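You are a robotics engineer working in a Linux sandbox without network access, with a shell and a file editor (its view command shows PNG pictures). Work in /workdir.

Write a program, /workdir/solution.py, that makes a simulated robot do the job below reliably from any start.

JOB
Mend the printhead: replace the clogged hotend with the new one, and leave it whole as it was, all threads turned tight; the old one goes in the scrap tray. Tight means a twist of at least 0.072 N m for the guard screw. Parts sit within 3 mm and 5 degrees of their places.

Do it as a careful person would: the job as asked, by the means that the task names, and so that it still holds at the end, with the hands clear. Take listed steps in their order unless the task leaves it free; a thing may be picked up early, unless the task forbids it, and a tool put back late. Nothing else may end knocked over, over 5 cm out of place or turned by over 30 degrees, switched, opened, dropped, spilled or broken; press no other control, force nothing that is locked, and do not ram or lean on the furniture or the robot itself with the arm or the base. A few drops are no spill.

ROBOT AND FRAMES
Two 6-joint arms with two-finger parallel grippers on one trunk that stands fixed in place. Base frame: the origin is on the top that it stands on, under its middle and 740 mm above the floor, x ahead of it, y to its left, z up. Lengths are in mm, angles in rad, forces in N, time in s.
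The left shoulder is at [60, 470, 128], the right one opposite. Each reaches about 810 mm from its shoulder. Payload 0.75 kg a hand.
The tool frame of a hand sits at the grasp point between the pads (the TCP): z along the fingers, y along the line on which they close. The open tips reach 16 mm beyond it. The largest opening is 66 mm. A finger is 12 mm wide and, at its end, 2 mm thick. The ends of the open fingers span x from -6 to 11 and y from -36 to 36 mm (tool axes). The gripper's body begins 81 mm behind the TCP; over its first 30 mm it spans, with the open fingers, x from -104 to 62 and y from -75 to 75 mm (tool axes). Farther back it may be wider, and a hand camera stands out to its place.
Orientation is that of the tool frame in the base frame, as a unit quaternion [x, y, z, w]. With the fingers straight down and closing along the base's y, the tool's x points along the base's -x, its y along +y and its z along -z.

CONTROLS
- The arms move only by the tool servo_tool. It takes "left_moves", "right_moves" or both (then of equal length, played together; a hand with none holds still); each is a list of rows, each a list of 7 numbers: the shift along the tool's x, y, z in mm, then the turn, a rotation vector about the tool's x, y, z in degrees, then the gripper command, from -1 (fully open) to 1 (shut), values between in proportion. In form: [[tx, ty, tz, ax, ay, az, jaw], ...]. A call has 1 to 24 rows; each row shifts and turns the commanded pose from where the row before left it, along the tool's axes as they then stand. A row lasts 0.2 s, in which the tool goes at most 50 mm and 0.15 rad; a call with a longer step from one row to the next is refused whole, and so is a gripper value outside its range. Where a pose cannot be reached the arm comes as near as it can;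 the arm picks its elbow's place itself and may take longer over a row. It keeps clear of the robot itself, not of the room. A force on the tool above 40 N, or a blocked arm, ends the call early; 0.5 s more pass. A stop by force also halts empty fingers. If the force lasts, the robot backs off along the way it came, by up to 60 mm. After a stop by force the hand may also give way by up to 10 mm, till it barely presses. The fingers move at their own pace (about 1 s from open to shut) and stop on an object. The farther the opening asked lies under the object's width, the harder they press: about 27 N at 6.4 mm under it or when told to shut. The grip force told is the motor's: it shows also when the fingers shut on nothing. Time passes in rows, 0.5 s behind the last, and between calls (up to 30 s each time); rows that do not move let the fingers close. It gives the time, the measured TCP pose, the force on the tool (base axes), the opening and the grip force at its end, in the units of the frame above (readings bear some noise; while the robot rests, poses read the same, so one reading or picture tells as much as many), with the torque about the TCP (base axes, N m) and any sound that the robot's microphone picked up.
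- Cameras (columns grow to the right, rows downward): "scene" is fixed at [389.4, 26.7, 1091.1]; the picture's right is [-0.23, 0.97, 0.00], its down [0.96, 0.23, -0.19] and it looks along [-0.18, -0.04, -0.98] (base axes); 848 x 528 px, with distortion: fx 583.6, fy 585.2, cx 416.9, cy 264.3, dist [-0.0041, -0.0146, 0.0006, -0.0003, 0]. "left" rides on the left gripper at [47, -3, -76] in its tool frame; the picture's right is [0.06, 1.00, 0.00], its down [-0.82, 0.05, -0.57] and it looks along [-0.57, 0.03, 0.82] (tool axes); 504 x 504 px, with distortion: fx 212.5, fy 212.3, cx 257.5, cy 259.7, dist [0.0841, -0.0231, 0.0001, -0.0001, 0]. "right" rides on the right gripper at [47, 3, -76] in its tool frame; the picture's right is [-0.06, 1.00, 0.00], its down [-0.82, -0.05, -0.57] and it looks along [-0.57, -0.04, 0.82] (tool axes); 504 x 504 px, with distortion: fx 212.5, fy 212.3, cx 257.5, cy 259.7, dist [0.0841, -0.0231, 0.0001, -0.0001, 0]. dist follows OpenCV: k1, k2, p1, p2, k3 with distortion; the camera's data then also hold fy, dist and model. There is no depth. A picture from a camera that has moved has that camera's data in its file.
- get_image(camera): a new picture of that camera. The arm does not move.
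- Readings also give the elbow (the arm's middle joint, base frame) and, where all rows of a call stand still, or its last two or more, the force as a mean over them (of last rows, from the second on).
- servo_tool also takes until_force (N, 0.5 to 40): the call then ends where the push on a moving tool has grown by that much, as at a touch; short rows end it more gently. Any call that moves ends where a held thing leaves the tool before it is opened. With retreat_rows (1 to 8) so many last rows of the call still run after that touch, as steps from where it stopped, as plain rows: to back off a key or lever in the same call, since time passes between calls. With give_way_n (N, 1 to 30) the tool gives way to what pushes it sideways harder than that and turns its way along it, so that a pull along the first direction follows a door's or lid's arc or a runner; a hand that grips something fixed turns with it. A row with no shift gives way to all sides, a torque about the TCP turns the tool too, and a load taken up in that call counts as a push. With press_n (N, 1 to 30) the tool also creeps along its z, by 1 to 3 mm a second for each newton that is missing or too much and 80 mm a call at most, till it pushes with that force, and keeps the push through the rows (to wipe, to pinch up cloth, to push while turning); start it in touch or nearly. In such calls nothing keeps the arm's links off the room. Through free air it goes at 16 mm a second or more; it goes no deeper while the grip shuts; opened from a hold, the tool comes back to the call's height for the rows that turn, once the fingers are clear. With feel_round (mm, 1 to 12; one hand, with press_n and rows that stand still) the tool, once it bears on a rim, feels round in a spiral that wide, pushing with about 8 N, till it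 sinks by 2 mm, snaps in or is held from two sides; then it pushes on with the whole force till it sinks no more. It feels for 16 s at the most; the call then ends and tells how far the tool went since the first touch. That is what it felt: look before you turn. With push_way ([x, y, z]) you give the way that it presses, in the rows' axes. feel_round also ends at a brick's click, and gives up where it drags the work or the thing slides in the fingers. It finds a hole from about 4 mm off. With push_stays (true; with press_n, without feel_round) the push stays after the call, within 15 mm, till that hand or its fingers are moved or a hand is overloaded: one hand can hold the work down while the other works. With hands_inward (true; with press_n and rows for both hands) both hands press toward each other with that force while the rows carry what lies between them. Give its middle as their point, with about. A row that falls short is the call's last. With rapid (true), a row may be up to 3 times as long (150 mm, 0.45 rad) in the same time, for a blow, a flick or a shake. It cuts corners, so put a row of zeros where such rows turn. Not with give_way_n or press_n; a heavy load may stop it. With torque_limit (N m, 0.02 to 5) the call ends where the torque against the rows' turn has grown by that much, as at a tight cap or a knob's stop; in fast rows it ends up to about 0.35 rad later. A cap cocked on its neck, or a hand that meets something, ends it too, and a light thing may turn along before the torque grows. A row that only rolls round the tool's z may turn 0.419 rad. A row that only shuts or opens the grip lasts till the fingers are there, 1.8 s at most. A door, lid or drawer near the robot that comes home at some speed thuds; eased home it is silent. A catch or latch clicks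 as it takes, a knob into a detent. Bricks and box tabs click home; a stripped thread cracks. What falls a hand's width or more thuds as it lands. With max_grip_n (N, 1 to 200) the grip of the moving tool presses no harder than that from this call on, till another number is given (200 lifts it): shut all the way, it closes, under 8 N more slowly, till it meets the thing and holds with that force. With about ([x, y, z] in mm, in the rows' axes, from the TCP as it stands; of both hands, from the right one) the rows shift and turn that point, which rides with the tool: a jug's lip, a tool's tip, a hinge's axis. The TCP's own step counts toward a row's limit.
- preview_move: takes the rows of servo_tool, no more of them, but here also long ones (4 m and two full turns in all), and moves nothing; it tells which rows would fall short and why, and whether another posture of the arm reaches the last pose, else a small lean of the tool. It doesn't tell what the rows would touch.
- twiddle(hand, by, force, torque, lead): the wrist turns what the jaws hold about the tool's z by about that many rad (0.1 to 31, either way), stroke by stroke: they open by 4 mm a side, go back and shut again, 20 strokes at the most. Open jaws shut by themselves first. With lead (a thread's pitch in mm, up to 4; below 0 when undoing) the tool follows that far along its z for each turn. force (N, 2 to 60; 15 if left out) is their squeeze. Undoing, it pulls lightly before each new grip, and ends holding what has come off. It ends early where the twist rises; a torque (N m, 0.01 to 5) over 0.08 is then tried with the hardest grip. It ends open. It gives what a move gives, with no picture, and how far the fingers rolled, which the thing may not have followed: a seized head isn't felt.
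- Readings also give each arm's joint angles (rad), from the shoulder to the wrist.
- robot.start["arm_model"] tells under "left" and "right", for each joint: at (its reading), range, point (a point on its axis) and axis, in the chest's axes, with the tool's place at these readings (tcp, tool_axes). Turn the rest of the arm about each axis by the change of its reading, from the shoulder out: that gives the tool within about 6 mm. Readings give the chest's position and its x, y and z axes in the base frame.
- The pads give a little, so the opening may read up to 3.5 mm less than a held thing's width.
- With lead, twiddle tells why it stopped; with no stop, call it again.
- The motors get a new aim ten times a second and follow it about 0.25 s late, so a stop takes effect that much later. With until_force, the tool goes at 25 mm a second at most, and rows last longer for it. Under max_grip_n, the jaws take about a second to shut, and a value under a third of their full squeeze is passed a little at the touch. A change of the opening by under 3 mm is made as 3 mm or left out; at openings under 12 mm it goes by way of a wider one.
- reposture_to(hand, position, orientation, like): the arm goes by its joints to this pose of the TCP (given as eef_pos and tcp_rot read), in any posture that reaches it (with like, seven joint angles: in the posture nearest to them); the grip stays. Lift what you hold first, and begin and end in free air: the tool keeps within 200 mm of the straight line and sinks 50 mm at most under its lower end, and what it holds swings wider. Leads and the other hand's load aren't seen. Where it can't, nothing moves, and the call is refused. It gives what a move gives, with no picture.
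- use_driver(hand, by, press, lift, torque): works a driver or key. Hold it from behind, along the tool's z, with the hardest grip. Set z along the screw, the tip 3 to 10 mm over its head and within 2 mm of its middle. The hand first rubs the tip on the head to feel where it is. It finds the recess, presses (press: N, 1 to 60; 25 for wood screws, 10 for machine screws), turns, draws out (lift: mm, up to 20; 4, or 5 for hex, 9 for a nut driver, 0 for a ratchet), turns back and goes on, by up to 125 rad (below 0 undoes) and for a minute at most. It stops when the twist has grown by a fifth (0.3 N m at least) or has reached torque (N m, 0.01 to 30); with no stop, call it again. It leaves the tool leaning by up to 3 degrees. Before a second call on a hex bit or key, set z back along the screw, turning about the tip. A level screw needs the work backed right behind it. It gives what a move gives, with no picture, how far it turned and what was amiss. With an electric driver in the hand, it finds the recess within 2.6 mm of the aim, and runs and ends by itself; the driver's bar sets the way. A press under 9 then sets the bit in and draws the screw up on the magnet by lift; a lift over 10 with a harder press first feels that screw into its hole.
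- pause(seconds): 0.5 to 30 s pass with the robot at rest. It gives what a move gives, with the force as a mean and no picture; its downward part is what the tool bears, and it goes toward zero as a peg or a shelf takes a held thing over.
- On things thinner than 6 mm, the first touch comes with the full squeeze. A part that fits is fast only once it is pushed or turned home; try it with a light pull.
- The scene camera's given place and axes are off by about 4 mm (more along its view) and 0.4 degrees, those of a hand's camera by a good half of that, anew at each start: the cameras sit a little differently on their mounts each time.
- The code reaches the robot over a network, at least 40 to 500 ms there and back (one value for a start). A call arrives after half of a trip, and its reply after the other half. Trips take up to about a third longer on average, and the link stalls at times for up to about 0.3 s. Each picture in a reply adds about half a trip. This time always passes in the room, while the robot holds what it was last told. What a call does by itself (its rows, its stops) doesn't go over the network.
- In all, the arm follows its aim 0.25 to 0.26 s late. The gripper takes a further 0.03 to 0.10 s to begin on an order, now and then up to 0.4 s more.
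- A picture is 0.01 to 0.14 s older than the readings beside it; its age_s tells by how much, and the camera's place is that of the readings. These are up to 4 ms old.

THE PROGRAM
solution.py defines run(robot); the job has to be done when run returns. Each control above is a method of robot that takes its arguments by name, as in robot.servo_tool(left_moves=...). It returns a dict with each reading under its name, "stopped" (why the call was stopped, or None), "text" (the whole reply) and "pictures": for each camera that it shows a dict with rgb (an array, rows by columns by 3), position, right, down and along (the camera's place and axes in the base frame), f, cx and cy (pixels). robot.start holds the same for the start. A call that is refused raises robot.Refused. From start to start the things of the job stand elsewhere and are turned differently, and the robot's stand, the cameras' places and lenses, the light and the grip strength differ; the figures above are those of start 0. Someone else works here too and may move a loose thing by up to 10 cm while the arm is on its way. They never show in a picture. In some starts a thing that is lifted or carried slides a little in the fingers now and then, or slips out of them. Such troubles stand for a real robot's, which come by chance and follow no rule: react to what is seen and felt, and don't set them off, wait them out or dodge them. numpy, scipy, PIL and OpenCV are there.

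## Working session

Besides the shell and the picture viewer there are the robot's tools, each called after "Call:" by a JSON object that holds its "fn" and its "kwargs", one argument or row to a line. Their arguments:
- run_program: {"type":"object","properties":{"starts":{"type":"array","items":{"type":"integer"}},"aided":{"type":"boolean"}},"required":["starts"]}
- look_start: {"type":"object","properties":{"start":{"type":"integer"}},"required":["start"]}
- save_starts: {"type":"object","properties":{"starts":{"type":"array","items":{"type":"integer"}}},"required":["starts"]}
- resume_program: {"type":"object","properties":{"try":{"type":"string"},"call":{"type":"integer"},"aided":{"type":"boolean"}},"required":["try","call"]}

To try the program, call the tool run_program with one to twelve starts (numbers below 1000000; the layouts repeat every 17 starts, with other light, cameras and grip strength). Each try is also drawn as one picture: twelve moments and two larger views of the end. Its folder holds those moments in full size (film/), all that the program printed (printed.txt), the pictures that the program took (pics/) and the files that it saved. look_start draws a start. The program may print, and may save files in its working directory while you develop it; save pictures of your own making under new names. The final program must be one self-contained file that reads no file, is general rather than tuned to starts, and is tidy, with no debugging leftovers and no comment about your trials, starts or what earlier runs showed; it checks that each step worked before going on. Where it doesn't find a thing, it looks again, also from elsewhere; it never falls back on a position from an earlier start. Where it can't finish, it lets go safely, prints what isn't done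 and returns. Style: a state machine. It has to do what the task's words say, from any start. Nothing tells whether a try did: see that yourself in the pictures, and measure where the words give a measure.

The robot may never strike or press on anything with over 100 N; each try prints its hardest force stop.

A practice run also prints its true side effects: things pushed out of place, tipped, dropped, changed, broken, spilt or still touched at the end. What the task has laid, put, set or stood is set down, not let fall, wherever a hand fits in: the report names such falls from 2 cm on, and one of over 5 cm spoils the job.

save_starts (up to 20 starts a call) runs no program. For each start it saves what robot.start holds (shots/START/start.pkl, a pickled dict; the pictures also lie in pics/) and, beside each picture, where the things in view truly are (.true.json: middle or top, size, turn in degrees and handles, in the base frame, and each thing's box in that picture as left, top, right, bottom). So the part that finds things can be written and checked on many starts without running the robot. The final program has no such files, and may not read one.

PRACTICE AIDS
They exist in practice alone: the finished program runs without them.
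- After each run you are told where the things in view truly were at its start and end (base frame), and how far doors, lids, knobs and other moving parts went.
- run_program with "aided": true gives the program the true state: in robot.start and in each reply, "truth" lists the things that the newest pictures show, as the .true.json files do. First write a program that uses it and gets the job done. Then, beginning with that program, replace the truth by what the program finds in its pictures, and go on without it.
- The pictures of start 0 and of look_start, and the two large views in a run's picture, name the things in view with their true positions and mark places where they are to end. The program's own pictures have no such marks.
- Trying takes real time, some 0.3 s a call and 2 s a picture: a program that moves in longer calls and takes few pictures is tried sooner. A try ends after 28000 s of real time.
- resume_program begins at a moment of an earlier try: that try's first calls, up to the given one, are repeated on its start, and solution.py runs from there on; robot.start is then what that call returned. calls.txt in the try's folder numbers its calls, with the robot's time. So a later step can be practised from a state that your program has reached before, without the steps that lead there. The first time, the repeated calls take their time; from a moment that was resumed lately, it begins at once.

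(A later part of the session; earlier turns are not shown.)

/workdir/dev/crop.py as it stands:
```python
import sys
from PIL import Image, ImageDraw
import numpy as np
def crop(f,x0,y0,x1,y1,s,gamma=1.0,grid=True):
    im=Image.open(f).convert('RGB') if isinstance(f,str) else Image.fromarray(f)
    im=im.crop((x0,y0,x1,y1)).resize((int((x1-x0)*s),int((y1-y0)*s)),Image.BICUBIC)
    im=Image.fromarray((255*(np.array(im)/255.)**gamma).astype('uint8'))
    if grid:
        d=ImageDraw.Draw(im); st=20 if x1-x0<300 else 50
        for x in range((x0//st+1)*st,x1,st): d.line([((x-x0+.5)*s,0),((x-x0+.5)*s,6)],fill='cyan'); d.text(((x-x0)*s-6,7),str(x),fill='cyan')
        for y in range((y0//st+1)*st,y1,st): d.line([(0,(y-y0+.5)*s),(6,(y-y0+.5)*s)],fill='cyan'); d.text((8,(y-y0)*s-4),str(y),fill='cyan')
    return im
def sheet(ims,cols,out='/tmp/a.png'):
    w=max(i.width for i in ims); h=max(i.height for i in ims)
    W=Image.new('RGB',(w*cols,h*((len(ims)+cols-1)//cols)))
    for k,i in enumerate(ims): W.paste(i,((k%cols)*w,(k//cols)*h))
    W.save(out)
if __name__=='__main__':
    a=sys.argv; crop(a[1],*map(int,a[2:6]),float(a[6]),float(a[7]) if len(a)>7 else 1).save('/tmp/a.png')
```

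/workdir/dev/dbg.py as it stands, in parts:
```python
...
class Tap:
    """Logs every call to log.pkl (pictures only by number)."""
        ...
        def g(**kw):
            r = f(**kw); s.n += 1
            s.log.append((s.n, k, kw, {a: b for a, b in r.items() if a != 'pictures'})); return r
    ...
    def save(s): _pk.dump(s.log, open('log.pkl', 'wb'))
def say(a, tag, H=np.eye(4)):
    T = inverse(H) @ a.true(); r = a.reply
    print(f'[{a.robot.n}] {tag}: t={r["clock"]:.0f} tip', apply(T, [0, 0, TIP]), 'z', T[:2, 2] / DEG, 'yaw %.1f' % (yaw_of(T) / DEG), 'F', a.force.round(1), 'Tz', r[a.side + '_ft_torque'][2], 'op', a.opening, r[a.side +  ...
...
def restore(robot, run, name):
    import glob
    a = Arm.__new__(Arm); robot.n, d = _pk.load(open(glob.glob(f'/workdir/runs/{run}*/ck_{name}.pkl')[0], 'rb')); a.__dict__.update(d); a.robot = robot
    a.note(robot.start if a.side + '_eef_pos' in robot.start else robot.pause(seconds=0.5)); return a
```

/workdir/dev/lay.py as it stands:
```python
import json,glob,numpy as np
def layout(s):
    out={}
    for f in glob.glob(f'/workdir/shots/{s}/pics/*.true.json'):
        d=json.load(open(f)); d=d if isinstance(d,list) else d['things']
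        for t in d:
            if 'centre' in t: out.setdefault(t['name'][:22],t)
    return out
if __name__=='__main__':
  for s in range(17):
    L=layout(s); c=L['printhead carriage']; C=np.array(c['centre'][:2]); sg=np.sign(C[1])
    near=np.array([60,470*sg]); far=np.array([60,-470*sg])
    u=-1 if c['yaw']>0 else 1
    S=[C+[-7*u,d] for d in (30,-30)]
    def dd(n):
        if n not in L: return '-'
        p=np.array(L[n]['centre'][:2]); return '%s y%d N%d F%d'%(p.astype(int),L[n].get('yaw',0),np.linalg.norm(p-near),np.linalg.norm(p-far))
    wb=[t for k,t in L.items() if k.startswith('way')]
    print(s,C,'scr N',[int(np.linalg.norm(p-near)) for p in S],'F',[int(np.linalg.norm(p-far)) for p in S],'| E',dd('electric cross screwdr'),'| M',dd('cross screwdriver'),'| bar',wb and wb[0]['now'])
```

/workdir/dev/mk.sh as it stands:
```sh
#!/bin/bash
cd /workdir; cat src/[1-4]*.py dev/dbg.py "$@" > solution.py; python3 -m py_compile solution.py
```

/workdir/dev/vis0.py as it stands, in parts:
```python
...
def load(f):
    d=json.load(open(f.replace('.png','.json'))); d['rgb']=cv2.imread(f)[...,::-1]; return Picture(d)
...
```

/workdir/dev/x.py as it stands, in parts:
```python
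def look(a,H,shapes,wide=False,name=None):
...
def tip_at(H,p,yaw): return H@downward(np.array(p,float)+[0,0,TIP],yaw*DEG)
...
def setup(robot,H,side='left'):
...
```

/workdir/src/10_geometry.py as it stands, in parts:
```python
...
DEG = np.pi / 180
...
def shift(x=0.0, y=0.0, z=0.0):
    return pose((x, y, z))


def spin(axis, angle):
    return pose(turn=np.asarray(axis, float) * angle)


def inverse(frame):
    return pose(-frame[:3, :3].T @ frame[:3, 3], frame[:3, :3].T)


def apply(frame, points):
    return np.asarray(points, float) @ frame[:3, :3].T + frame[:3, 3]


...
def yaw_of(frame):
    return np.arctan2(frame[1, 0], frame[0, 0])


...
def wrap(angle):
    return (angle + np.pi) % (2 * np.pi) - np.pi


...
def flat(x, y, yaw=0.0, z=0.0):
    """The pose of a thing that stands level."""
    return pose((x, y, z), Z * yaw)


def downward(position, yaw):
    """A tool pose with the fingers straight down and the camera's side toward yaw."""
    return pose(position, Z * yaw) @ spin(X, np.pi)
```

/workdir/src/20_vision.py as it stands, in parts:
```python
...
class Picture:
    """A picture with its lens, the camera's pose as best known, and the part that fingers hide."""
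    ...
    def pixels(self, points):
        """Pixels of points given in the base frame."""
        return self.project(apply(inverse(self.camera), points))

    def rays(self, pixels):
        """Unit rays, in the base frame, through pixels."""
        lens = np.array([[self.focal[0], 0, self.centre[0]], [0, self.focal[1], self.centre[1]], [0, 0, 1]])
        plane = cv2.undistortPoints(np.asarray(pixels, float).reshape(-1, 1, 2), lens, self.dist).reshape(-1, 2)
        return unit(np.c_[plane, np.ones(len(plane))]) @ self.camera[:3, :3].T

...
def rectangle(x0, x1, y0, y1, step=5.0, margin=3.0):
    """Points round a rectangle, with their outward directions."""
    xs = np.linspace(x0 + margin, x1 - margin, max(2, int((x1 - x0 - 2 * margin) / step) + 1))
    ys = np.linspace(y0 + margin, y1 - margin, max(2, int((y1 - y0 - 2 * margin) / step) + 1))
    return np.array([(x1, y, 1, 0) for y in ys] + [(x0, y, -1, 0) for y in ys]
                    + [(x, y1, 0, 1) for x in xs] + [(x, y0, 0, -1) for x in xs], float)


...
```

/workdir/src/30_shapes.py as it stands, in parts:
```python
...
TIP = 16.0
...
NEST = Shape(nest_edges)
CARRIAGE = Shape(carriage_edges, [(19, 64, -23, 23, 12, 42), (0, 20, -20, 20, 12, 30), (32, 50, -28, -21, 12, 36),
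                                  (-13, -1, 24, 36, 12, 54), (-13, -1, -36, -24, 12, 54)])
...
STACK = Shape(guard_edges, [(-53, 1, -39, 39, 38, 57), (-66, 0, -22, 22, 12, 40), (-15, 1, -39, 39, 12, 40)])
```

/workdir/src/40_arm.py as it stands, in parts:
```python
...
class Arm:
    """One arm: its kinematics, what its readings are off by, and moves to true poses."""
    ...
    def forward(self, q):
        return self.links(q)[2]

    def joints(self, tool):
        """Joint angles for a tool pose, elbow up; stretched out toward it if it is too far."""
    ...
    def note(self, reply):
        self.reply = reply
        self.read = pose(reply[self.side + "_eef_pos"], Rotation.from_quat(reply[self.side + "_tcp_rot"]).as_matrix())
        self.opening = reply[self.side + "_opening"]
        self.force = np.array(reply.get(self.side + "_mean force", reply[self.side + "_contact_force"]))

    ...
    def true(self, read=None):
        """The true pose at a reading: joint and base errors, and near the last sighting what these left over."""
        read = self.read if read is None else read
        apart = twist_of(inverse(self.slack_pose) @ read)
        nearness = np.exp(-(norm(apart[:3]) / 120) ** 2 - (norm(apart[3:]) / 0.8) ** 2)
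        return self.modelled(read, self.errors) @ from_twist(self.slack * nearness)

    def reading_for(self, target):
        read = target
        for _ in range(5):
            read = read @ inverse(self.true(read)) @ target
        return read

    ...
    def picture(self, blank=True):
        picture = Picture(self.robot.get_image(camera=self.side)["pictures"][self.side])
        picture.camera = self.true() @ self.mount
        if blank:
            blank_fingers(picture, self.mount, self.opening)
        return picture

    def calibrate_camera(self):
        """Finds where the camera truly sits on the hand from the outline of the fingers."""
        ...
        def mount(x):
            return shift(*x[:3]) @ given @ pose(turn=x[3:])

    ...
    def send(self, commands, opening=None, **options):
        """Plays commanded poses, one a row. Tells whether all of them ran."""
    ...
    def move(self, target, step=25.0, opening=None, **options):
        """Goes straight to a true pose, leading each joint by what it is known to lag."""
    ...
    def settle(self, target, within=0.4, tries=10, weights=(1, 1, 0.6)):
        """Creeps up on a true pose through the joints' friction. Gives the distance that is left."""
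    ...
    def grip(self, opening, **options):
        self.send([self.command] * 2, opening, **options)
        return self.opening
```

Call:
{"fn": "resume_program", "kwargs": {
  "try": "011_start2",
  "call": 216,
  "aided": true
}}

```text
start 2: the program ran to its end; ended at 419 s after 177 calls; force stops 0; side effects: none; picture: runs/012_start2/film.png
truly, at the start (base frame, mm): new hotend middle [41.0, -123.0, 11.0], turned -133.0 degrees; neck clamp middle [181.0, 70.0, 35.0], turned -90.0 degrees; fan duct middle [162.0, 70.0, 29.0], turned -90.0 degrees; small fan middle [159.0, 70.0, 49.0], turned -90.0 degrees; fan guard middle [162.0, 70.0, 53.0], turned -90.0 degrees; guard screw middle [181.0, 40.0, 54.0], turned -90.0 degrees; clogged hotend middle [156.0, 70.0, 23.0], turned -90.0 degrees; scrap tray top [68.0, -275.0, 4.0], turned -90.0 degrees; electric cross screwdriver middle [247.0, -191.0, 159.0], turned -111.0 degrees; cross screwdriver middle [276.0, -113.0, 101.0], turned -111.0 degrees; way bar (green end pushed in: it drives in; red: o middle [252.0, -193.0, 108.0], slid to -5.0 (shut -5.0, open 5.0); leaflet middle [482.0, 96.0, 133.0], turned -84.0 degrees; tool block middle [261.0, -151.0, 35.0], turned -111.0 degrees; printhead carriage middle [188.0, 70.0, 30.0], turned -90.0 degrees; scrap tray middle [68.0, -275.0, 13.0], turned -90.0 degrees
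truly, at the end (base frame, mm): new hotend middle [41.0, -123.0, 11.0], turned -133.0 degrees; neck clamp middle [181.0, 70.0, 35.0], turned -90.0 degrees; fan duct middle [161.0, 70.0, 29.0], turned -90.0 degrees; small fan middle [158.0, 70.0, 49.0], turned -90.0 degrees; fan guard middle [162.0, 70.0, 53.0], turned -90.0 degrees; guard screw middle [181.0, 100.0, 54.0], turned -133.0 degrees; guard screw middle [181.0, 40.0, 54.0], turned -90.0 degrees; clogged hotend middle [156.0, 70.0, 23.0], turned -90.0 degrees; scrap tray top [68.0, -275.0, 4.0], turned -90.0 degrees; printhead carriage middle [188.0, 70.0, 30.0], turned -90.0 degrees; electric cross screwdriver middle [247.0, -191.0, 159.0], turned -111.0 degrees; cross screwdriver middle [276.0, -113.0, 101.0], turned -111.0 degrees; way bar (green end pushed in: it drives in; red: o middle [252.0, -193.0, 108.0], slid to -5.0 (shut -5.0, open 5.0); electric cross screwdriver shaft middle [246.0, -191.0, 55.0], turned to -0.0 degrees (shut 0.0, open 360.0); tool block middle [261.0, -151.0, 35.0], turned -111.0 degrees; leaflet middle [482.0, 96.0, 133.0], turned -84.0 degrees
truly, parts that move: way bar (green end pushed in: it drives in; red: o slides from -5 (shut) to 5 (open) mm: -5 at the start, -5 to -5 on the way, -5 at the end; electric cross screwdriver shaft turns from 0 (shut) to 360 (open) degrees: -0 at the start, -0 to -0 on the way, -0 at the end
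dn 0 L 0.06 wrist 39 screw -147.0 -147.0  None 7.5 7.3 Tz -0.2 Fz -1.36 0.7 [-7.12 29.91 58.94]
dn 0 L 0.06 wrist -40 screw -147.0 -147.0  None 7.3 7.3 Tz 0.2 Fz -0.06 2.8 [-6.75 29.25 57.73]
dn 1.5 L 0.06 wrist -22 screw -147.0 -155.0 stopped in row 4 ( None 7.8 7.8 Tz -0.16 Fz 2.35 -0.9 [-7.25 27.84 56.45]
dn 1.5 L 0.06 wrist -39 screw -155.0 -155.0  None 7.8 7.3 Tz 0.24 Fz 0.7 1.0 [-7.4  28.44 57.98]
dn 3 L 0.06 wrist -24 screw -155.0 -155.0 stopped in row 4 ( None 7.8 7.3 Tz -0.14 Fz 4.31 -1.9 [-7.14 28.22 57.54]
dn 3 L 0.09 wrist -39 screw -155.0 -165.0  None 7.8 7.8 Tz 0.17 Fz 5.59 3.5 [-7.34 29.37 56.59]
dn 0 L 0.09 wrist -39 screw -166.0 -166.0  None 7.3 7.5 Tz 0.27 Fz -0.1 -0.3 [-7.36 29.43 58.9 ]
dn 0 L 0.09 wrist 39 screw -166.0 -165.0  None 7.3 7.3 Tz -0.26 Fz -0.16 0.1 [-8.49 30.57 57.96]
dn 2 L 0.09 wrist 40 screw -165.0 -135.0  None 7.8 7.8 Tz -0.17 Fz 7.51 4.5 [-7.67 29.89 56.64]
dn 0 L 0.09 wrist 39 screw -134.0 -134.0  None 7.3 7.0 Tz -0.21 Fz 0.11 1.9 [-9.07 31.19 57.55]
dn 0 L 0.09 wrist 39 screw -134.0 -133.0  None 7.3 7.0 Tz -0.19 Fz 2.31 2.0 [-9.15 31.02 57.77]
dn 0 L 0.09 wrist 39 screw -133.0 -132.0  None 7.3 7.3 Tz -0.27 Fz 1.06 0.4 [-6.69 29.69 57.82]
dn 0 L 0.09 wrist -39 screw -132.0 -132.0  None 7.5 7.3 Tz 0.3 Fz 0.19 0.5 [-6.92 29.79 58.15]
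dn 0 L 0.09 wrist -39 screw -132.0 -133.0  None 7.5 7.3 Tz 0.28 Fz 0.37 3.0 [-7.03 30.69 57.65]
dn 0 L 0.09 wrist -39 screw -133.0 -133.0  None 7.5 7.3 Tz 0.24 Fz -0.37 0.5 [-7.09 30.13 58.04]
dn 0 L 0.09 wrist -39 screw -133.0 -133.0  None 7.5 7.3 Tz 0.19 Fz -0.41 -0.5 [-7.47 29.9  58.43]
```

```bash
cd /workdir
python3 - <<'E'
import pickle,numpy as np
s=pickle.load(open('shots/2/start.pkl','rb'))
for side in ('left','right'):
    m=s['arm_model'][side]; print(side,m['range'],m['axis'][0],m['point'][1])
print([k for k in s])
E
ls shots/2/pics; cat dev/vis0.py | head -20
```

```text
left [[-3.05433, 3.05433], [-1.81514, 1.22173], [0.0, 0.0], [0.03491, 3.10669], [-3.05433, 3.05433], [-1.8326, 2.19911], [-3.05433, 3.05433]] [0.0, 0.0, -1.0] [60.0, 470.0, 0.0]
right [[-3.05433, 3.05433], [-1.81514, 1.22173], [0.0, 0.0], [0.03491, 3.10669], [-3.05433, 3.05433], [-1.8326, 2.19911], [-3.05433, 3.05433]] [0.0, 0.0, 1.0] [60.0, -470.0, 0.0]
['stopped', 'text', 'clock', 'left_eef_pos', 'left_tcp_rot', 'left_contact_force', 'left_ft_torque', 'left_opening', 'left_gripper_force', 'left_joint angles', 'left_elbow', 'right_eef_pos', 'right_tcp_rot', 'right_contact_force', 'right_ft_torque', 'right_opening', 'right_gripper_force', 'right_joint angles', 'right_elbow', 'chest position', 'chest axes', 'pictures', 'arm_model']
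000_left.json
000_left.png
000_left.true.json
000_right.json
000_right.png
000_right.true.json
000_scene.json
000_scene.png
000_scene.true.json
import sys,json,glob,pickle
exec(open('/workdir/src/10_geometry.py').read())
class Picture:
    def __init__(self,d):
        self.rgb=np.asarray(d['rgb'],np.float32); self.log=np.log(self.rgb+8)
        R=np.column_stack([d['right'],d['down'],d['along']])
        self.read=pose(d['position'],Rotation.from_matrix(R).as_matrix())
        self.f=np.array([d['f'],d.get('fy',d['f'])]); self.c=np.array([d['cx'],d['cy']]); self.dist=np.array(d.get('dist',np.zeros(5)),float)
    def project(self,P):
        xy=P[...,:2]/np.maximum(P[...,2:],1e-3); x,y=xy[...,0],xy[...,1]; r2=np.minimum(x*x+y*y,3.2); k1,k2,p1,p2,k3=self.dist
        g=1+r2*(k1+r2*(k2+r2*k3))
        return np.stack([x*g+2*p1*x*y+p2*(r2+2*x*x),y*g+p1*(r2+2*y*y)+2*p2*x*y],-1)*self.f+self.c
    def rays(self,px):
        K=np.array([[self.f[0],0,self.c[0]],[0,self.f[1],self.c[1]],[0,0,1]])
        u=cv2.undistortPoints(np.asarray(px,float).reshape(-1,1,2),K,self.dist).reshape(-1,2); return np.c_[u,np.ones(len(u))]
def sample(im,px):
    s=px.shape[:-1]; m=px.reshape(s[0],-1,2).astype(np.float32)
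    return cv2.remap(im,m[...,0],m[...,1],cv2.INTER_LINEAR,borderMode=cv2.BORDER_REPLICATE).reshape(s+im.shape[2:])
def load(f):
    d=json.load(open(f.replace('.png','.json'))); d['rgb']=cv2.imread(f)[...,::-1]; return Picture(d)
```

```bash
cd /workdir && python3 - <<'E'
import sys; sys.path.insert(0,'dev')
from crop import *
import glob,json
ims=[]
for s in range(17):
  for f in sorted(glob.glob(f'shots/{s}/pics/*.true.json')):
    if 'scene' in f: continue
    d=json.load(open(f)); d=d if isinstance(d,list) else d['things']
    for t in d:
        if t['name'].startswith('electric cross screwdriver') and 'box' in t and 'shaft' not in t['name']:
            b=t['box']; w=max(b[2]-b[0],b[3]-b[1])
            if w>60 and min(b)>-20: ims.append((w,s,f,b))
ims.sort(reverse=True); print([(w,s) for w,s,_,_ in ims])
sheet([Image.open(f.replace('.true.json','.png')).convert('RGB') for w,s,f,b in ims[:4]],2)
E
```

```text
[(215, 10), (185, 5), (136, 2), (117, 9), (110, 1), (102, 12), (100, 15), (100, 14), (89, 7)]
```

View /tmp/a.png

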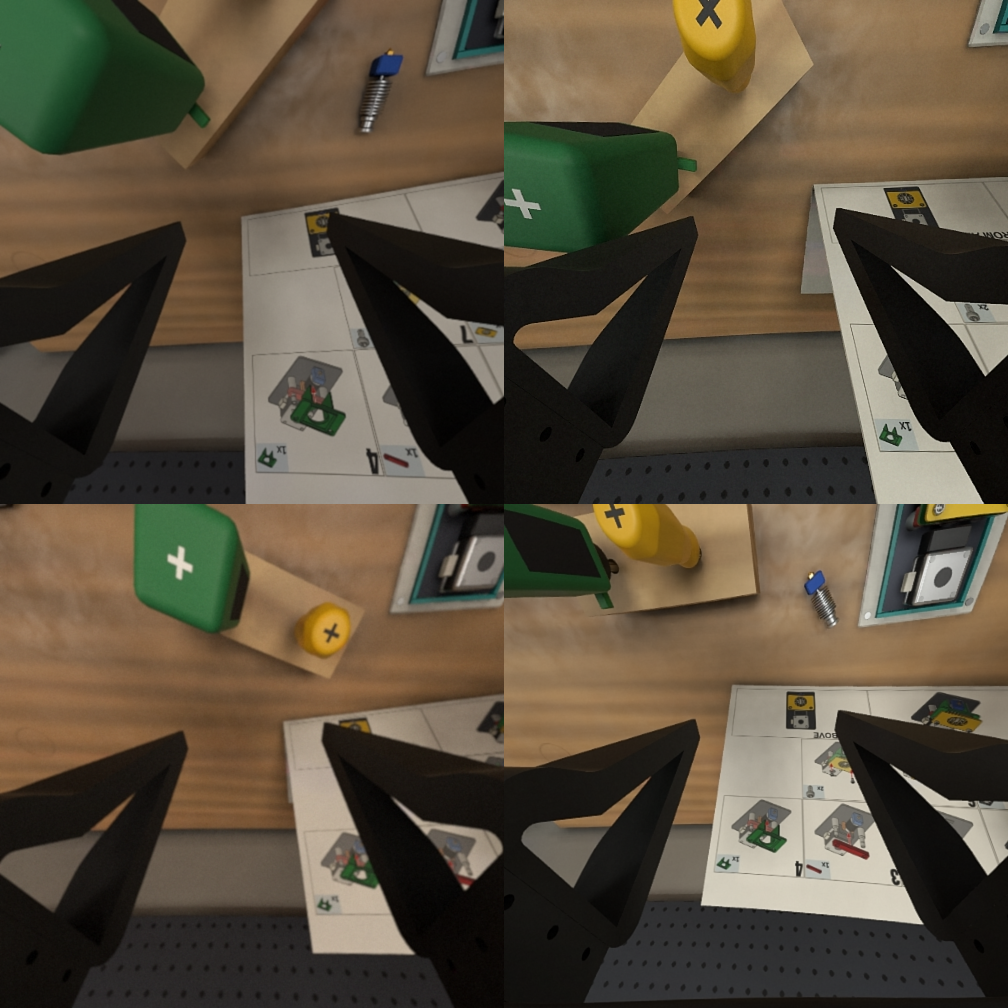

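```bash
cd /workdir && cat > dev/e6.py <<'E'
def run(robot):
    robot=Tap(robot); H=flat(188,70)
    try:
        a=restore(robot,'007','g0'); S=[NEST,CARRIAGE,STACK]
        def sy(): return [t['yaw'] for t in a.reply['truth'] if t['name']=='guard screw' and t['centre'][1]>70][0]
        a.grip(17); a.picture()
        for op,dx,P in ((0,3.8,15),(0,3.8,28),(4,0,25),(6,0,25),(6,3.8,25),(7.5,0,25),(7.5,2,25)):
          for L in (.06,.1):
            T=tip_at(H,(-7,30,63),110)@shift(-dx,0,0)
            a.move(T,opening=op); a.grip(op); a.settle(T,0.4); o=a.opening
            a.send([a.command]*10,press_n=P); say(a,'pressed',H)
            y0=yaw_of(a.true())/DEG; s0=sy(); c=a.command
            ok=a.send([c@shift(dx,0,0)@spin(Z,k*8*DEG)@shift(-dx,0,0) for k in range(1,8)],torque_limit=L,press_n=P)
            print(op,dx,P,'L',L,'wrist',round(wrap(yaw_of(a.true())-y0*DEG)/DEG),'screw',s0,sy(),(a.reply['stopped'] or '')[:58],a.reply.get('sound'),o,a.opening,a.reply['left_ft_torque'][2],apply(inverse(H)@a.true(),[dx,0,TIP]))
            if L==.06 and op==0 and P==15: print(a.reply['text'][-300:])
            a.send([a.command],until_force=40); a.command=a.read; a.send([a.read@shift(0,0,-15)])
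            if ok: break
    finally: robot.save()
E
dev/mk.sh dev/x.py dev/e6.py
```

```text
(no output)
```

Call:
{"fn": "resume_program", "kwargs": {
  "try": "007_start2",
  "call": 26,
  "aided": true
}}

```text
start 2: the program ran to its end; ended at 188 s after 142 calls; force stops 0; side effects: none; picture: runs/013_start2/film.png
truly, at the start (base frame, mm): new hotend middle [41.0, -123.0, 11.0], turned -133.0 degrees; neck clamp middle [181.0, 70.0, 35.0], turned -90.0 degrees; fan duct middle [162.0, 70.0, 29.0], turned -90.0 degrees; small fan middle [159.0, 70.0, 49.0], turned -90.0 degrees; fan guard middle [162.0, 70.0, 53.0], turned -90.0 degrees; guard screw middle [181.0, 40.0, 54.0], turned -90.0 degrees; clogged hotend middle [156.0, 70.0, 23.0], turned -90.0 degrees; scrap tray top [68.0, -275.0, 4.0], turned -90.0 degrees; electric cross screwdriver middle [247.0, -191.0, 159.0], turned -111.0 degrees; cross screwdriver middle [276.0, -113.0, 101.0], turned -111.0 degrees; way bar (green end pushed in: it drives in; red: o middle [252.0, -193.0, 108.0], slid to -5.0 (shut -5.0, open 5.0); leaflet middle [482.0, 96.0, 133.0], turned -84.0 degrees; tool block middle [261.0, -151.0, 35.0], turned -111.0 degrees; printhead carriage middle [188.0, 70.0, 30.0], turned -90.0 degrees; scrap tray middle [68.0, -275.0, 13.0], turned -90.0 degrees
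truly, at the end (base frame, mm): new hotend middle [41.0, -123.0, 11.0], turned -133.0 degrees; neck clamp middle [181.0, 70.0, 35.0], turned -90.0 degrees; fan duct middle [162.0, 70.0, 29.0], turned -90.0 degrees; small fan middle [159.0, 70.0, 49.0], turned -90.0 degrees; fan guard middle [163.0, 70.0, 53.0], turned -91.0 degrees; guard screw middle [181.0, 100.0, 54.0], turned -110.0 degrees; guard screw middle [181.0, 40.0, 54.0], turned -88.0 degrees; clogged hotend middle [157.0, 70.0, 23.0], turned -90.0 degrees; scrap tray top [68.0, -275.0, 4.0], turned -90.0 degrees; printhead carriage middle [188.0, 70.0, 30.0], turned -90.0 degrees; electric cross screwdriver middle [247.0, -191.0, 159.0], turned -111.0 degrees; cross screwdriver middle [276.0, -113.0, 101.0], turned -111.0 degrees; way bar (green end pushed in: it drives in; red: o middle [252.0, -193.0, 108.0], slid to -5.0 (shut -5.0, open 5.0); tool block middle [261.0, -151.0, 35.0], turned -111.0 degrees; leaflet middle [482.0, 96.0, 133.0], turned -84.0 degrees; scrap tray middle [68.0, -275.0, 13.0], turned -90.0 degrees
truly, parts that move: way bar (green end pushed in: it drives in; red: o slides from -5 (shut) to 5 (open) mm: -5 at the start, -5 to -5 on the way, -5 at the end
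[41] pressed: t=45 tip [-6.36 29.03 57.66] z [-0.59  1.07] yaw 110.1 F [-5.8 13.2 16.4] Tz -0.06 op 7.5 32.6  
0 3.8 15 L 0.06 wrist -55 screw 20.0 -34.0  None 7.8 7.5 0.13 [-5.26 31.78 57.66]
ght_gripper_force: 0.1
right_joint angles: [0.885, 0.194, 0.0, 1.161, 0.0, 1.808, 0.876]
right_elbow: [134.0, -379.9, 411.0]
left joints allow a turn about the tool's z of: [2.094, -3.84]
chest position: [-0.1, 0.0, 127.9]
chest axes: [[1.0, 0.0, 0.0001], [0.0, 1.0, 0.0001], [-0.0001, -0.0001, 1.0]]
[57] pressed: t=65 tip [-3.2  20.55 57.72] z [ 0.37 -1.96] yaw 110.2 F [-7.2 16.7 23.1] Tz 0.02 op 7.3 32.6  
0 3.8 28 L 0.06 wrist -17 screw 20.0 14.0 stopped in row 3 (left hand): the held thing left the tool None 7.8 0.0 -0.13 [-4.08 16.6  57.29]
[73] pressed: t=80 tip [-3.25 16.73 56.69] z [ 0.54 -2.35] yaw 110.4 F [-0.6  2.1 22.8] Tz -0.07 op 0.0 26.0  
0 3.8 28 L 0.1 wrist -28 screw 14.0 14.0 stopped in row 5 (left hand): the torque grew by the amoun None 0.0 0.0 -0.12 [-6.3  19.38 57.09]
[88] pressed: t=97 tip [-6.28 27.88 61.02] z [-0.09 -0.81] yaw 110.0 F [-3.1  9.4 23.1] Tz 0.12 op 4.2 0.2  
4 0 25 L 0.06 wrist -56 screw 14.0 -42.0  None 3.9 2.6 0.12 [-7.4  27.74 60.73]
[104] pressed: t=114 tip [-8.   25.41 60.7 ] z [ 0.41 -1.3 ] yaw 109.4 F [-2.4  6.9 24.8] Tz 0.04 op 6.5 0.1  
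6 0 25 L 0.06 wrist -55 screw -13.0 -68.0  None 6.5 4.9 0.23 [-9.95 27.66 60.52]
[120] pressed: t=134 tip [-6.06 26.93 60.65] z [ 0.21 -0.59] yaw 109.7 F [-1.4  5.9 23. ] Tz -0.01 op 6.5 0.4  
6 3.8 25 L 0.06 wrist -55 screw -66.0 -94.0  None 6.5 7.8 0.19 [-7.13 27.39 60.71]
[136] pressed: t=153 tip [-6.86 28.63 60.53] z [ 0.28 -0.91] yaw 110.5 F [-1.4  5.5 22.2] Tz -0.03 op 6.5 0.0  
7.5 0 25 L 0.06 wrist -55 screw -94.0 -106.0  None 6.5 7.8 0.27 [-8.21 26.99 60.59]
[152] pressed: t=171 tip [-5.62 25.95 60.79] z [ 0.16 -1.26] yaw 110.0 F [-2.6  6.6 21.8] Tz 0.05 op 6.5 0.2  
7.5 2 25 L 0.06 wrist -19 screw -106.0 -108.0 stopped in row 3 (left hand): the torque grew by the amoun None 6.5 6.5 -0.09 [-7.26 27.64 60.65]
[165] pressed: t=185 tip [-5.24 25.12 60.9 ] z [ 0.05 -1.04] yaw 110.6 F [-2.   6.7 22.6] Tz 0.0 op 6.5 0.2  
7.5 2 25 L 0.1 wrist -18 screw -108.0 -110.0 stopped in row 3 (left hand): the torque grew by the amoun None 6.5 6.5 -0.14 [-7.39 27.1  60.85]
```

```bash
cd /workdir && python3 - <<'E'
import sys; sys.path.insert(0,'dev')
from crop import *
import glob
fs=sorted(glob.glob('runs/007_start2/film/*.png')); print(Image.open(fs[0]).size)
sheet([Image.open(fs[k]).convert('RGB').point(lambda v:255*(v/255)**0.7) for k in (0,1,2,5)],2)
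E
```

```text
(640, 400)
```

View /tmp/a.png

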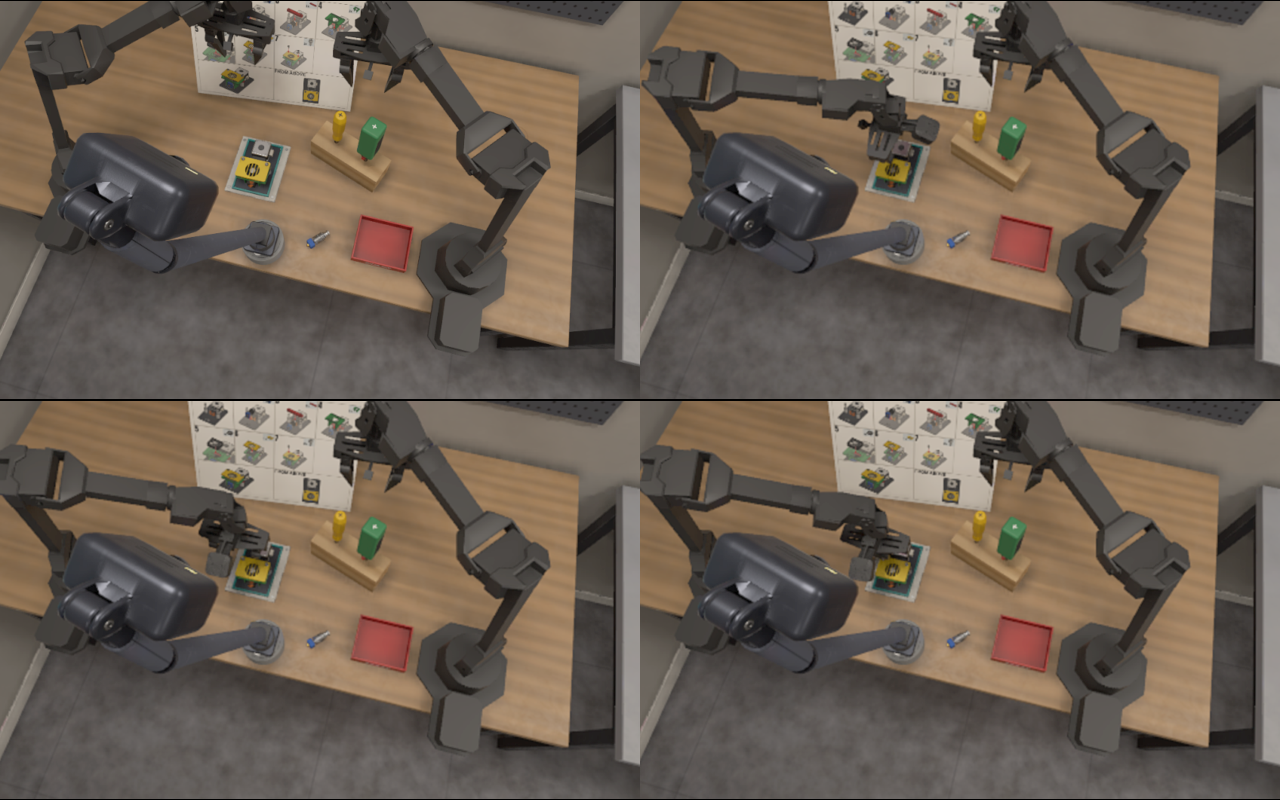

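```bash
cd /workdir
cat >> dev/x.py <<'E'
def lean(p,az,tilt):
    """fingers point toward azimuth az (deg), tilted from vertical; camera below"""
    return downward(np.array(p,float),(az+180)*DEG)@spin(Y,-tilt*DEG)
def snap(a,name):
    pic=a.picture(); _pk.dump(dict(cam=pic.camera,rgb=pic.rgb.astype('uint8'),clear=pic.clear>0,focal=pic.focal,centre=pic.centre,dist=pic.dist,tool=a.true(),read=a.read,truth=a.robot.log[-1][3].get('truth')),open(f's_{name}.pkl','wb')); cv2.imwrite(f's_{name}.png',pic.rgb[...,::-1]); return pic
def jgo(a,T):
    q0=a.joints(a.command); q1=a.joints(a.reading_for(T)); n=int(max(1,np.abs(q1-q0).max()/0.06))
    a.send([a.forward(q0+(q1-q0)*k/n) for k in range(1,n+1)]); a.move(T)
def ck2(arms,name):
    print('CK',name,arms[0].robot.n)
    _pk.dump((arms[0].robot.n,[{k:v for k,v in a.__dict__.items() if k not in('robot','reply')} for a in arms]),open(f'ck_{name}.pkl','wb'))
def restore2(robot,run,name):
    import glob
    n,ds=_pk.load(open(glob.glob(f'/workdir/runs/{run}*/ck_{name}.pkl')[0],'rb')); robot.n=n; out=[]
    r=robot.start if 'left_eef_pos' in robot.start else robot.pause(seconds=0.5)
    for d in ds:
        a=Arm.__new__(Arm); a.__dict__.update(d); a.robot=robot; a.note(r); out.append(a)
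    return out
E
cat > dev/e7.py <<'E'
def run(robot):
    robot=Tap(robot); H=flat(188,70)
    try:
        b=Arm(robot,'right'); b.move(shift(0,0,60)@b.true())
        a,S=setup(robot,H); jgo(a,downward((200,300,250),np.pi))
        jgo(b,lean((200,-80,330),70,15)); m=b.mount; print(b.calibrate_camera(),b.mount[:3,3]-m[:3,3])
        jgo(b,lean((170,0,200),80,10)); look(b,H,S,True,'o2.png')
        jgo(b,lean((150,10,140),80,20)); look(b,H,S,True,'o3.png')
        jgo(b,lean((150,-20,130),60,0)); look(b,H,S,True); print(b.errors)
        jgo(b,lean((150,-40,300),60,0)); snap(b,'a')
        D=np.array([247,-191,0.]); w=lambda az,r,z:D+[-r*np.cos(az*DEG),-r*np.sin(az*DEG),z]
        jgo(b,lean(w(69,90,300),69,10)); snap(b,'b')
        jgo(b,lean(w(69,90,180),69,25)); snap(b,'c')
        jgo(b,lean(w(110,110,150),110,30)); snap(b,'d')
        jgo(b,lean(w(150,110,150),150,25)); snap(b,'e')
        jgo(b,lean(w(110,110,150),110,30))
        jgo(b,lean(w(69,70,170),69,40)); snap(b,'f')
        ck2([a,b],'pre')
    finally: robot.save()
E
dev/mk.sh dev/x.py dev/e7.py
```

```text
(no output)
```

Call:
{"fn": "run_program", "kwargs": {
  "starts": [2],
  "aided": true
}}

```text
start 2: the program ran to its end; ended at 69 s after 44 calls; force stops 0; side effects: none; picture: runs/014_start2/film.png
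truly, at the start (base frame, mm): new hotend middle [41.0, -123.0, 11.0], turned -133.0 degrees; neck clamp middle [181.0, 70.0, 35.0], turned -90.0 degrees; fan duct middle [162.0, 70.0, 29.0], turned -90.0 degrees; small fan middle [159.0, 70.0, 49.0], turned -90.0 degrees; fan guard middle [162.0, 70.0, 53.0], turned -90.0 degrees; guard screw middle [181.0, 40.0, 54.0], turned -90.0 degrees; clogged hotend middle [156.0, 70.0, 23.0], turned -90.0 degrees; scrap tray top [68.0, -275.0, 4.0], turned -90.0 degrees; electric cross screwdriver middle [247.0, -191.0, 159.0], turned -111.0 degrees; cross screwdriver middle [276.0, -113.0, 101.0], turned -111.0 degrees; way bar (green end pushed in: it drives in; red: o middle [252.0, -193.0, 108.0], slid to -5.0 (shut -5.0, open 5.0); leaflet middle [482.0, 96.0, 133.0], turned -84.0 degrees; tool block middle [261.0, -151.0, 35.0], turned -111.0 degrees; printhead carriage middle [188.0, 70.0, 30.0], turned -90.0 degrees; scrap tray middle [68.0, -275.0, 13.0], turned -90.0 degrees
truly, at the end (base frame, mm): new hotend middle [41.0, -123.0, 11.0], turned -133.0 degrees; neck clamp middle [181.0, 70.0, 35.0], turned -90.0 degrees; fan duct middle [162.0, 70.0, 29.0], turned -90.0 degrees; small fan middle [159.0, 70.0, 49.0], turned -90.0 degrees; fan guard middle [162.0, 70.0, 53.0], turned -90.0 degrees; guard screw middle [181.0, 100.0, 54.0], turned -90.0 degrees; guard screw middle [181.0, 40.0, 54.0], turned -90.0 degrees; clogged hotend middle [156.0, 70.0, 23.0], turned -90.0 degrees; scrap tray top [68.0, -275.0, 4.0], turned -90.0 degrees; electric cross screwdriver middle [247.0, -191.0, 159.0], turned -111.0 degrees; way bar (green end pushed in: it drives in; red: o middle [252.0, -193.0, 108.0], slid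 to -5.0 (shut -5.0, open 5.0); electric cross screwdriver shaft middle [246.0, -191.0, 55.0], turned to -0.0 degrees (shut 0.0, open 360.0); cross screwdriver middle [276.0, -113.0, 101.0], turned -111.0 degrees; tool block middle [261.0, -151.0, 35.0], turned -111.0 degrees; scrap tray middle [68.0, -275.0, 13.0], turned -90.0 degrees; screw block middle [48.0, 240.0, 7.0], turned -90.0 degrees
truly, parts that move: way bar (green end pushed in: it drives in; red: o slides from -5 (shut) to 5 (open) mm: -5 at the start, -5 to -5 on the way, -5 at the end; electric cross screwdriver shaft turns from 0 (shut) to 360 (open) degrees: -0 at the start, -0 to -0 on the way, -0 at the end
True [ 1.3  -0.64 -4.9 ]
[5] look [-3.85  3.24  0.32 -1.74 -0.75  1.4 ] +- [0.18 0.31 0.2  0.14 0.08 0.07] [79 16 58] [94 16 58]
[7] look [ 0.04 -0.22 -0.14 -0.07 -0.3  -0.09] +- [0.24 0.23 0.19 0.12 0.12 0.07] [82 16 52] [100  16  52]
[9] look [ 0.46  0.06 -0.12 -0.08 -0.34 -0.01] +- [0.22 0.21 0.15 0.13 0.12 0.07] [74 16 56] [82 16 58]
[-0.    0.   -0.   -0.02  0.02 -0.02  0.98 -1.32  0.06  0.    0.   -0.  ]
True [ 5.47  2.11 -0.48]
[18] look [ 3.13 -2.28 -0.93 -0.46  1.81 -1.55] +- [0.65 0.81 0.45 0.22 0.2  0.13] [108  16  50] [123  16  58]
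[21] look [ 1.76 -2.2  -0.24 -0.79 -0.16 -0.2 ] +- [0.33 0.39 0.29 0.16 0.16 0.1 ] [89 11 51] [106  11  58]
[24] look [-0.01  0.49  0.02  0.29 -0.03  0.25] +- [0.38 0.6  0.49 0.24 0.21 0.17] [78 16 56] [82 16 58]
[-0.   -0.    0.    0.01  0.03 -0.03  5.26  0.52  1.03 -0.    0.    0.  ]
[ WARN:0@29.724] global loadsave.cpp:1063 imwrite_ Unsupported depth image for selected encoder is fallbacked to CV_8U.
CK pre 44
```

```bash
cd /workdir && python3 - <<'E'
import sys; sys.path.insert(0,'dev')
from crop import *
sheet([crop(f'runs/014_start2/s_{k}.png',0,0,504,504,1,0.7) for k in 'abcdef'],3)
E
```

```text
(no output)
```

View /tmp/a.png

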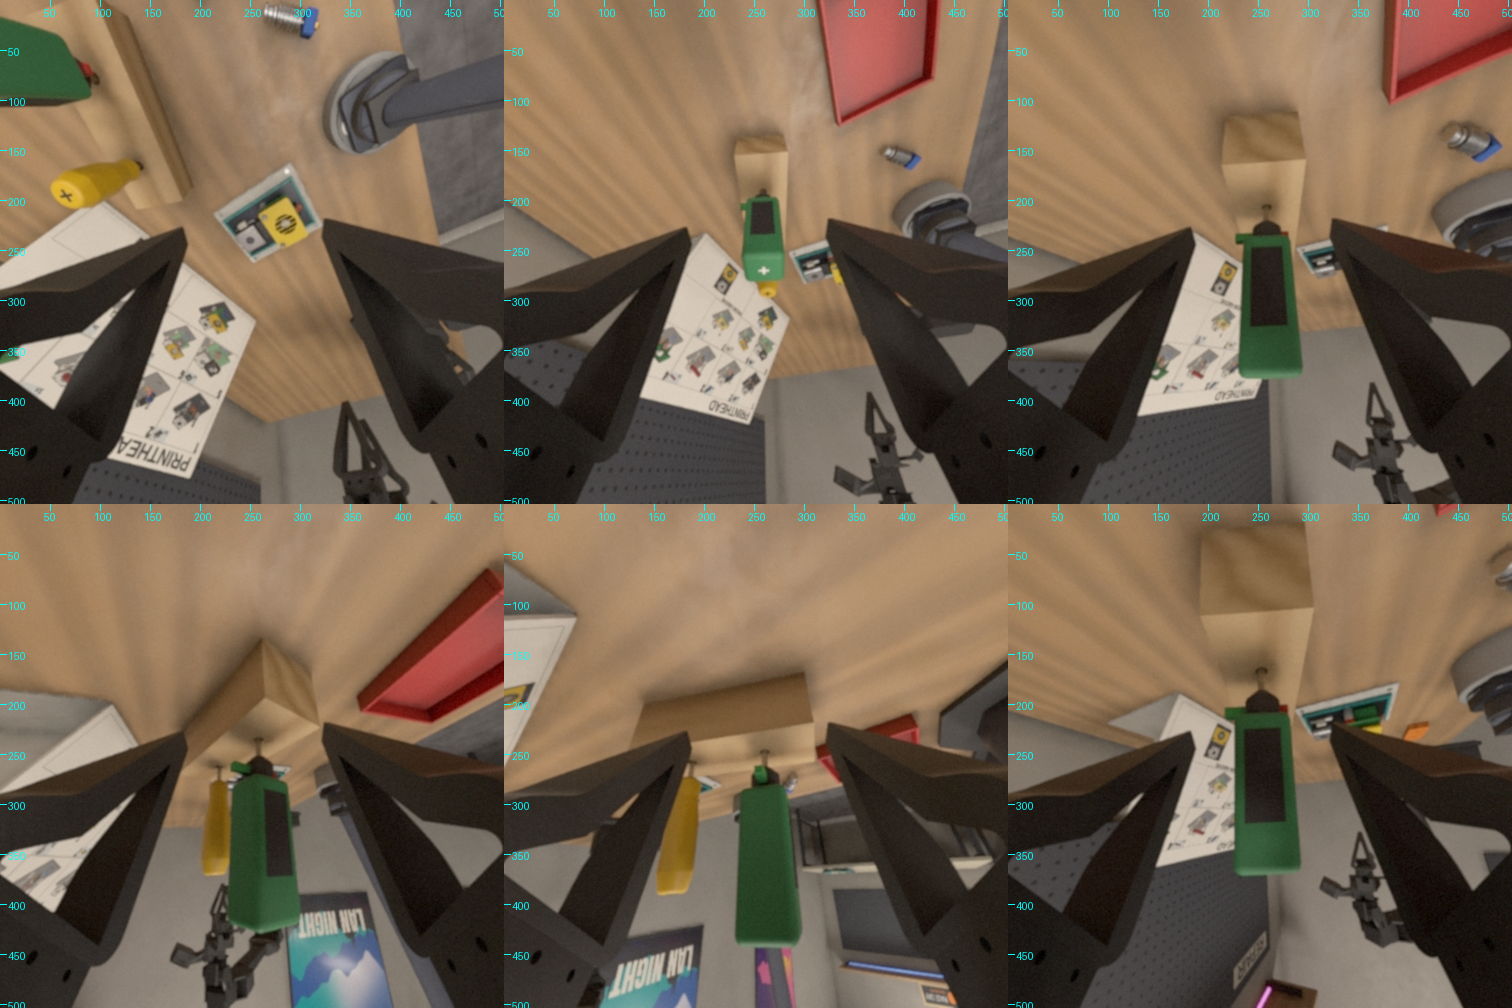

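```bash
cd /workdir && python3 - <<'E'
import sys; sys.path.insert(0,'dev')
from crop import *
sheet([crop('runs/014_start2/s_f.png',200,145,310,245,4.5,0.6),crop('runs/014_start2/s_d.png',205,215,315,315,4.5,0.6),crop('runs/014_start2/s_e.png',205,225,315,325,4.5,0.6)],3)
E
cat > dev/sn.py <<'E'
import pickle,sys,glob
sys.path.insert(0,'/workdir/dev')
for f in sorted(glob.glob('/workdir/src/[1-4]*.py')): exec(open(f).read())
from crop import crop,sheet
np.set_printoptions(suppress=True,linewidth=200,precision=2)
def snapload(f):
    d=pickle.load(open(f,'rb')); p=Picture.__new__(Picture); p.rgb=d['rgb'].astype(np.float32); p.log=np.log(cv2.GaussianBlur(p.rgb,(0,0),0.8)+8)
    p.camera=d['cam']; p.focal=d['focal']; p.centre=d['centre']; p.dist=d['dist']; p.clear=d['clear'].astype(np.float32); p.tool=d['tool']; p.read=d['read']; p.truth=d['truth']; return p
def on_plane(p,px,F,axis,val):
    """pixel -> point in frame F on the plane coordinate[axis]=val"""
    o=apply(inverse(F),p.camera[:3,3]); r=p.rays(px)@F[:3,:3]
    return o+r*((val-o[axis])/r[:,axis:axis+1])
def rectify(p,F,axis,val,a0,a1,b0,b1,s=5,gamma=.7,tick=10):
    """orthophoto of the plane axis=val in frame F; other two axes span a0..a1 (right), b0..b1 (up)"""
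    from PIL import Image,ImageDraw
    A=np.arange(a0,a1,1/s)+.5/s; B=np.arange(b1,b0,-1/s)-.5/s; g=np.zeros((len(B),len(A),3)); o=[k for k in range(3) if k!=axis]
    g[...,o[0]]=A[None]; g[...,o[1]]=B[:,None]; g[...,axis]=val
    px=p.pixels(apply(F,g)).astype(np.float32); im=cv2.remap(p.rgb,px[...,0],px[...,1],cv2.INTER_CUBIC)
    im=Image.fromarray((255*(np.clip(im,0,255)/255)**gamma).astype('uint8')); d=ImageDraw.Draw(im)
    for x in range(int(np.ceil(a0/tick))*tick,int(a1),tick):
        d.text(((x-a0)*s-6,0),str(x),fill='cyan')
        for y in range(int(np.ceil(b0/tick))*tick,int(b1),tick): d.rectangle([(x-a0)*s-1,(b1-y)*s-1,(x-a0)*s,(b1-y)*s],fill='cyan')
    for y in range(int(np.ceil(b0/tick))*tick,int(b1),tick): d.text((0,(b1-y)*s-5),str(y),fill='cyan')
    return im
E
python3 - <<'E'
exec(open('/workdir/dev/sn.py').read())
F=flat(246.5,-191,-21*DEG)
f=snapload('runs/014_start2/s_f.pkl'); e=snapload('runs/014_start2/s_e.pkl'); c=snapload('runs/014_start2/s_c.pkl')
print([t for t in f.truth if 'elec' in t['name'] or 'bar' in t['name']])
from PIL import Image
a=Image.open('/tmp/a.png'); 
sheet([rectify(f,F,1,0,-40,40,55,235,4),rectify(f,F,1,-21,-40,40,55,235,4),rectify(e,F,0,0,-40,40,55,235,4),rectify(e,F,0,21,-40,40,55,235,4)],4,'/tmp/b.png')
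b=Image.open('/tmp/b.png'); W=Image.new('RGB',(max(a.width,b.width),a.height+b.height)); W.paste(a); W.paste(b,(0,a.height)); W.save('/tmp/a.png')
E
```

```text
[{'name': 'electric cross screwdriver', 'centre': [247.0, -191.0, 159.0], 'size': [42.0, 42.0, 134.0], 'yaw': -111.0, 'tilt': 0, 'foot_top_z': [92.0, 226.0]}, {'name': 'way bar (green end pushed in: it drives in; red: o', 'centre': [252.0, -193.0, 108.0], 'moves': 'slides', 'axis': [-0.93, 0.36, 0.01], 'now': -5.0, 'shut_open': [-5.0, 5.0]}, {'name': 'electric cross screwdriver shaft', 'centre': [246.0, -191.0, 55.0], 'moves': 'turns', 'axis': [0.01, 0.0, 1.0], 'pivot': [246.0, -191.0, 6.0], 'now': -0.0, 'shut_open': [0.0, 360.0]}]
```

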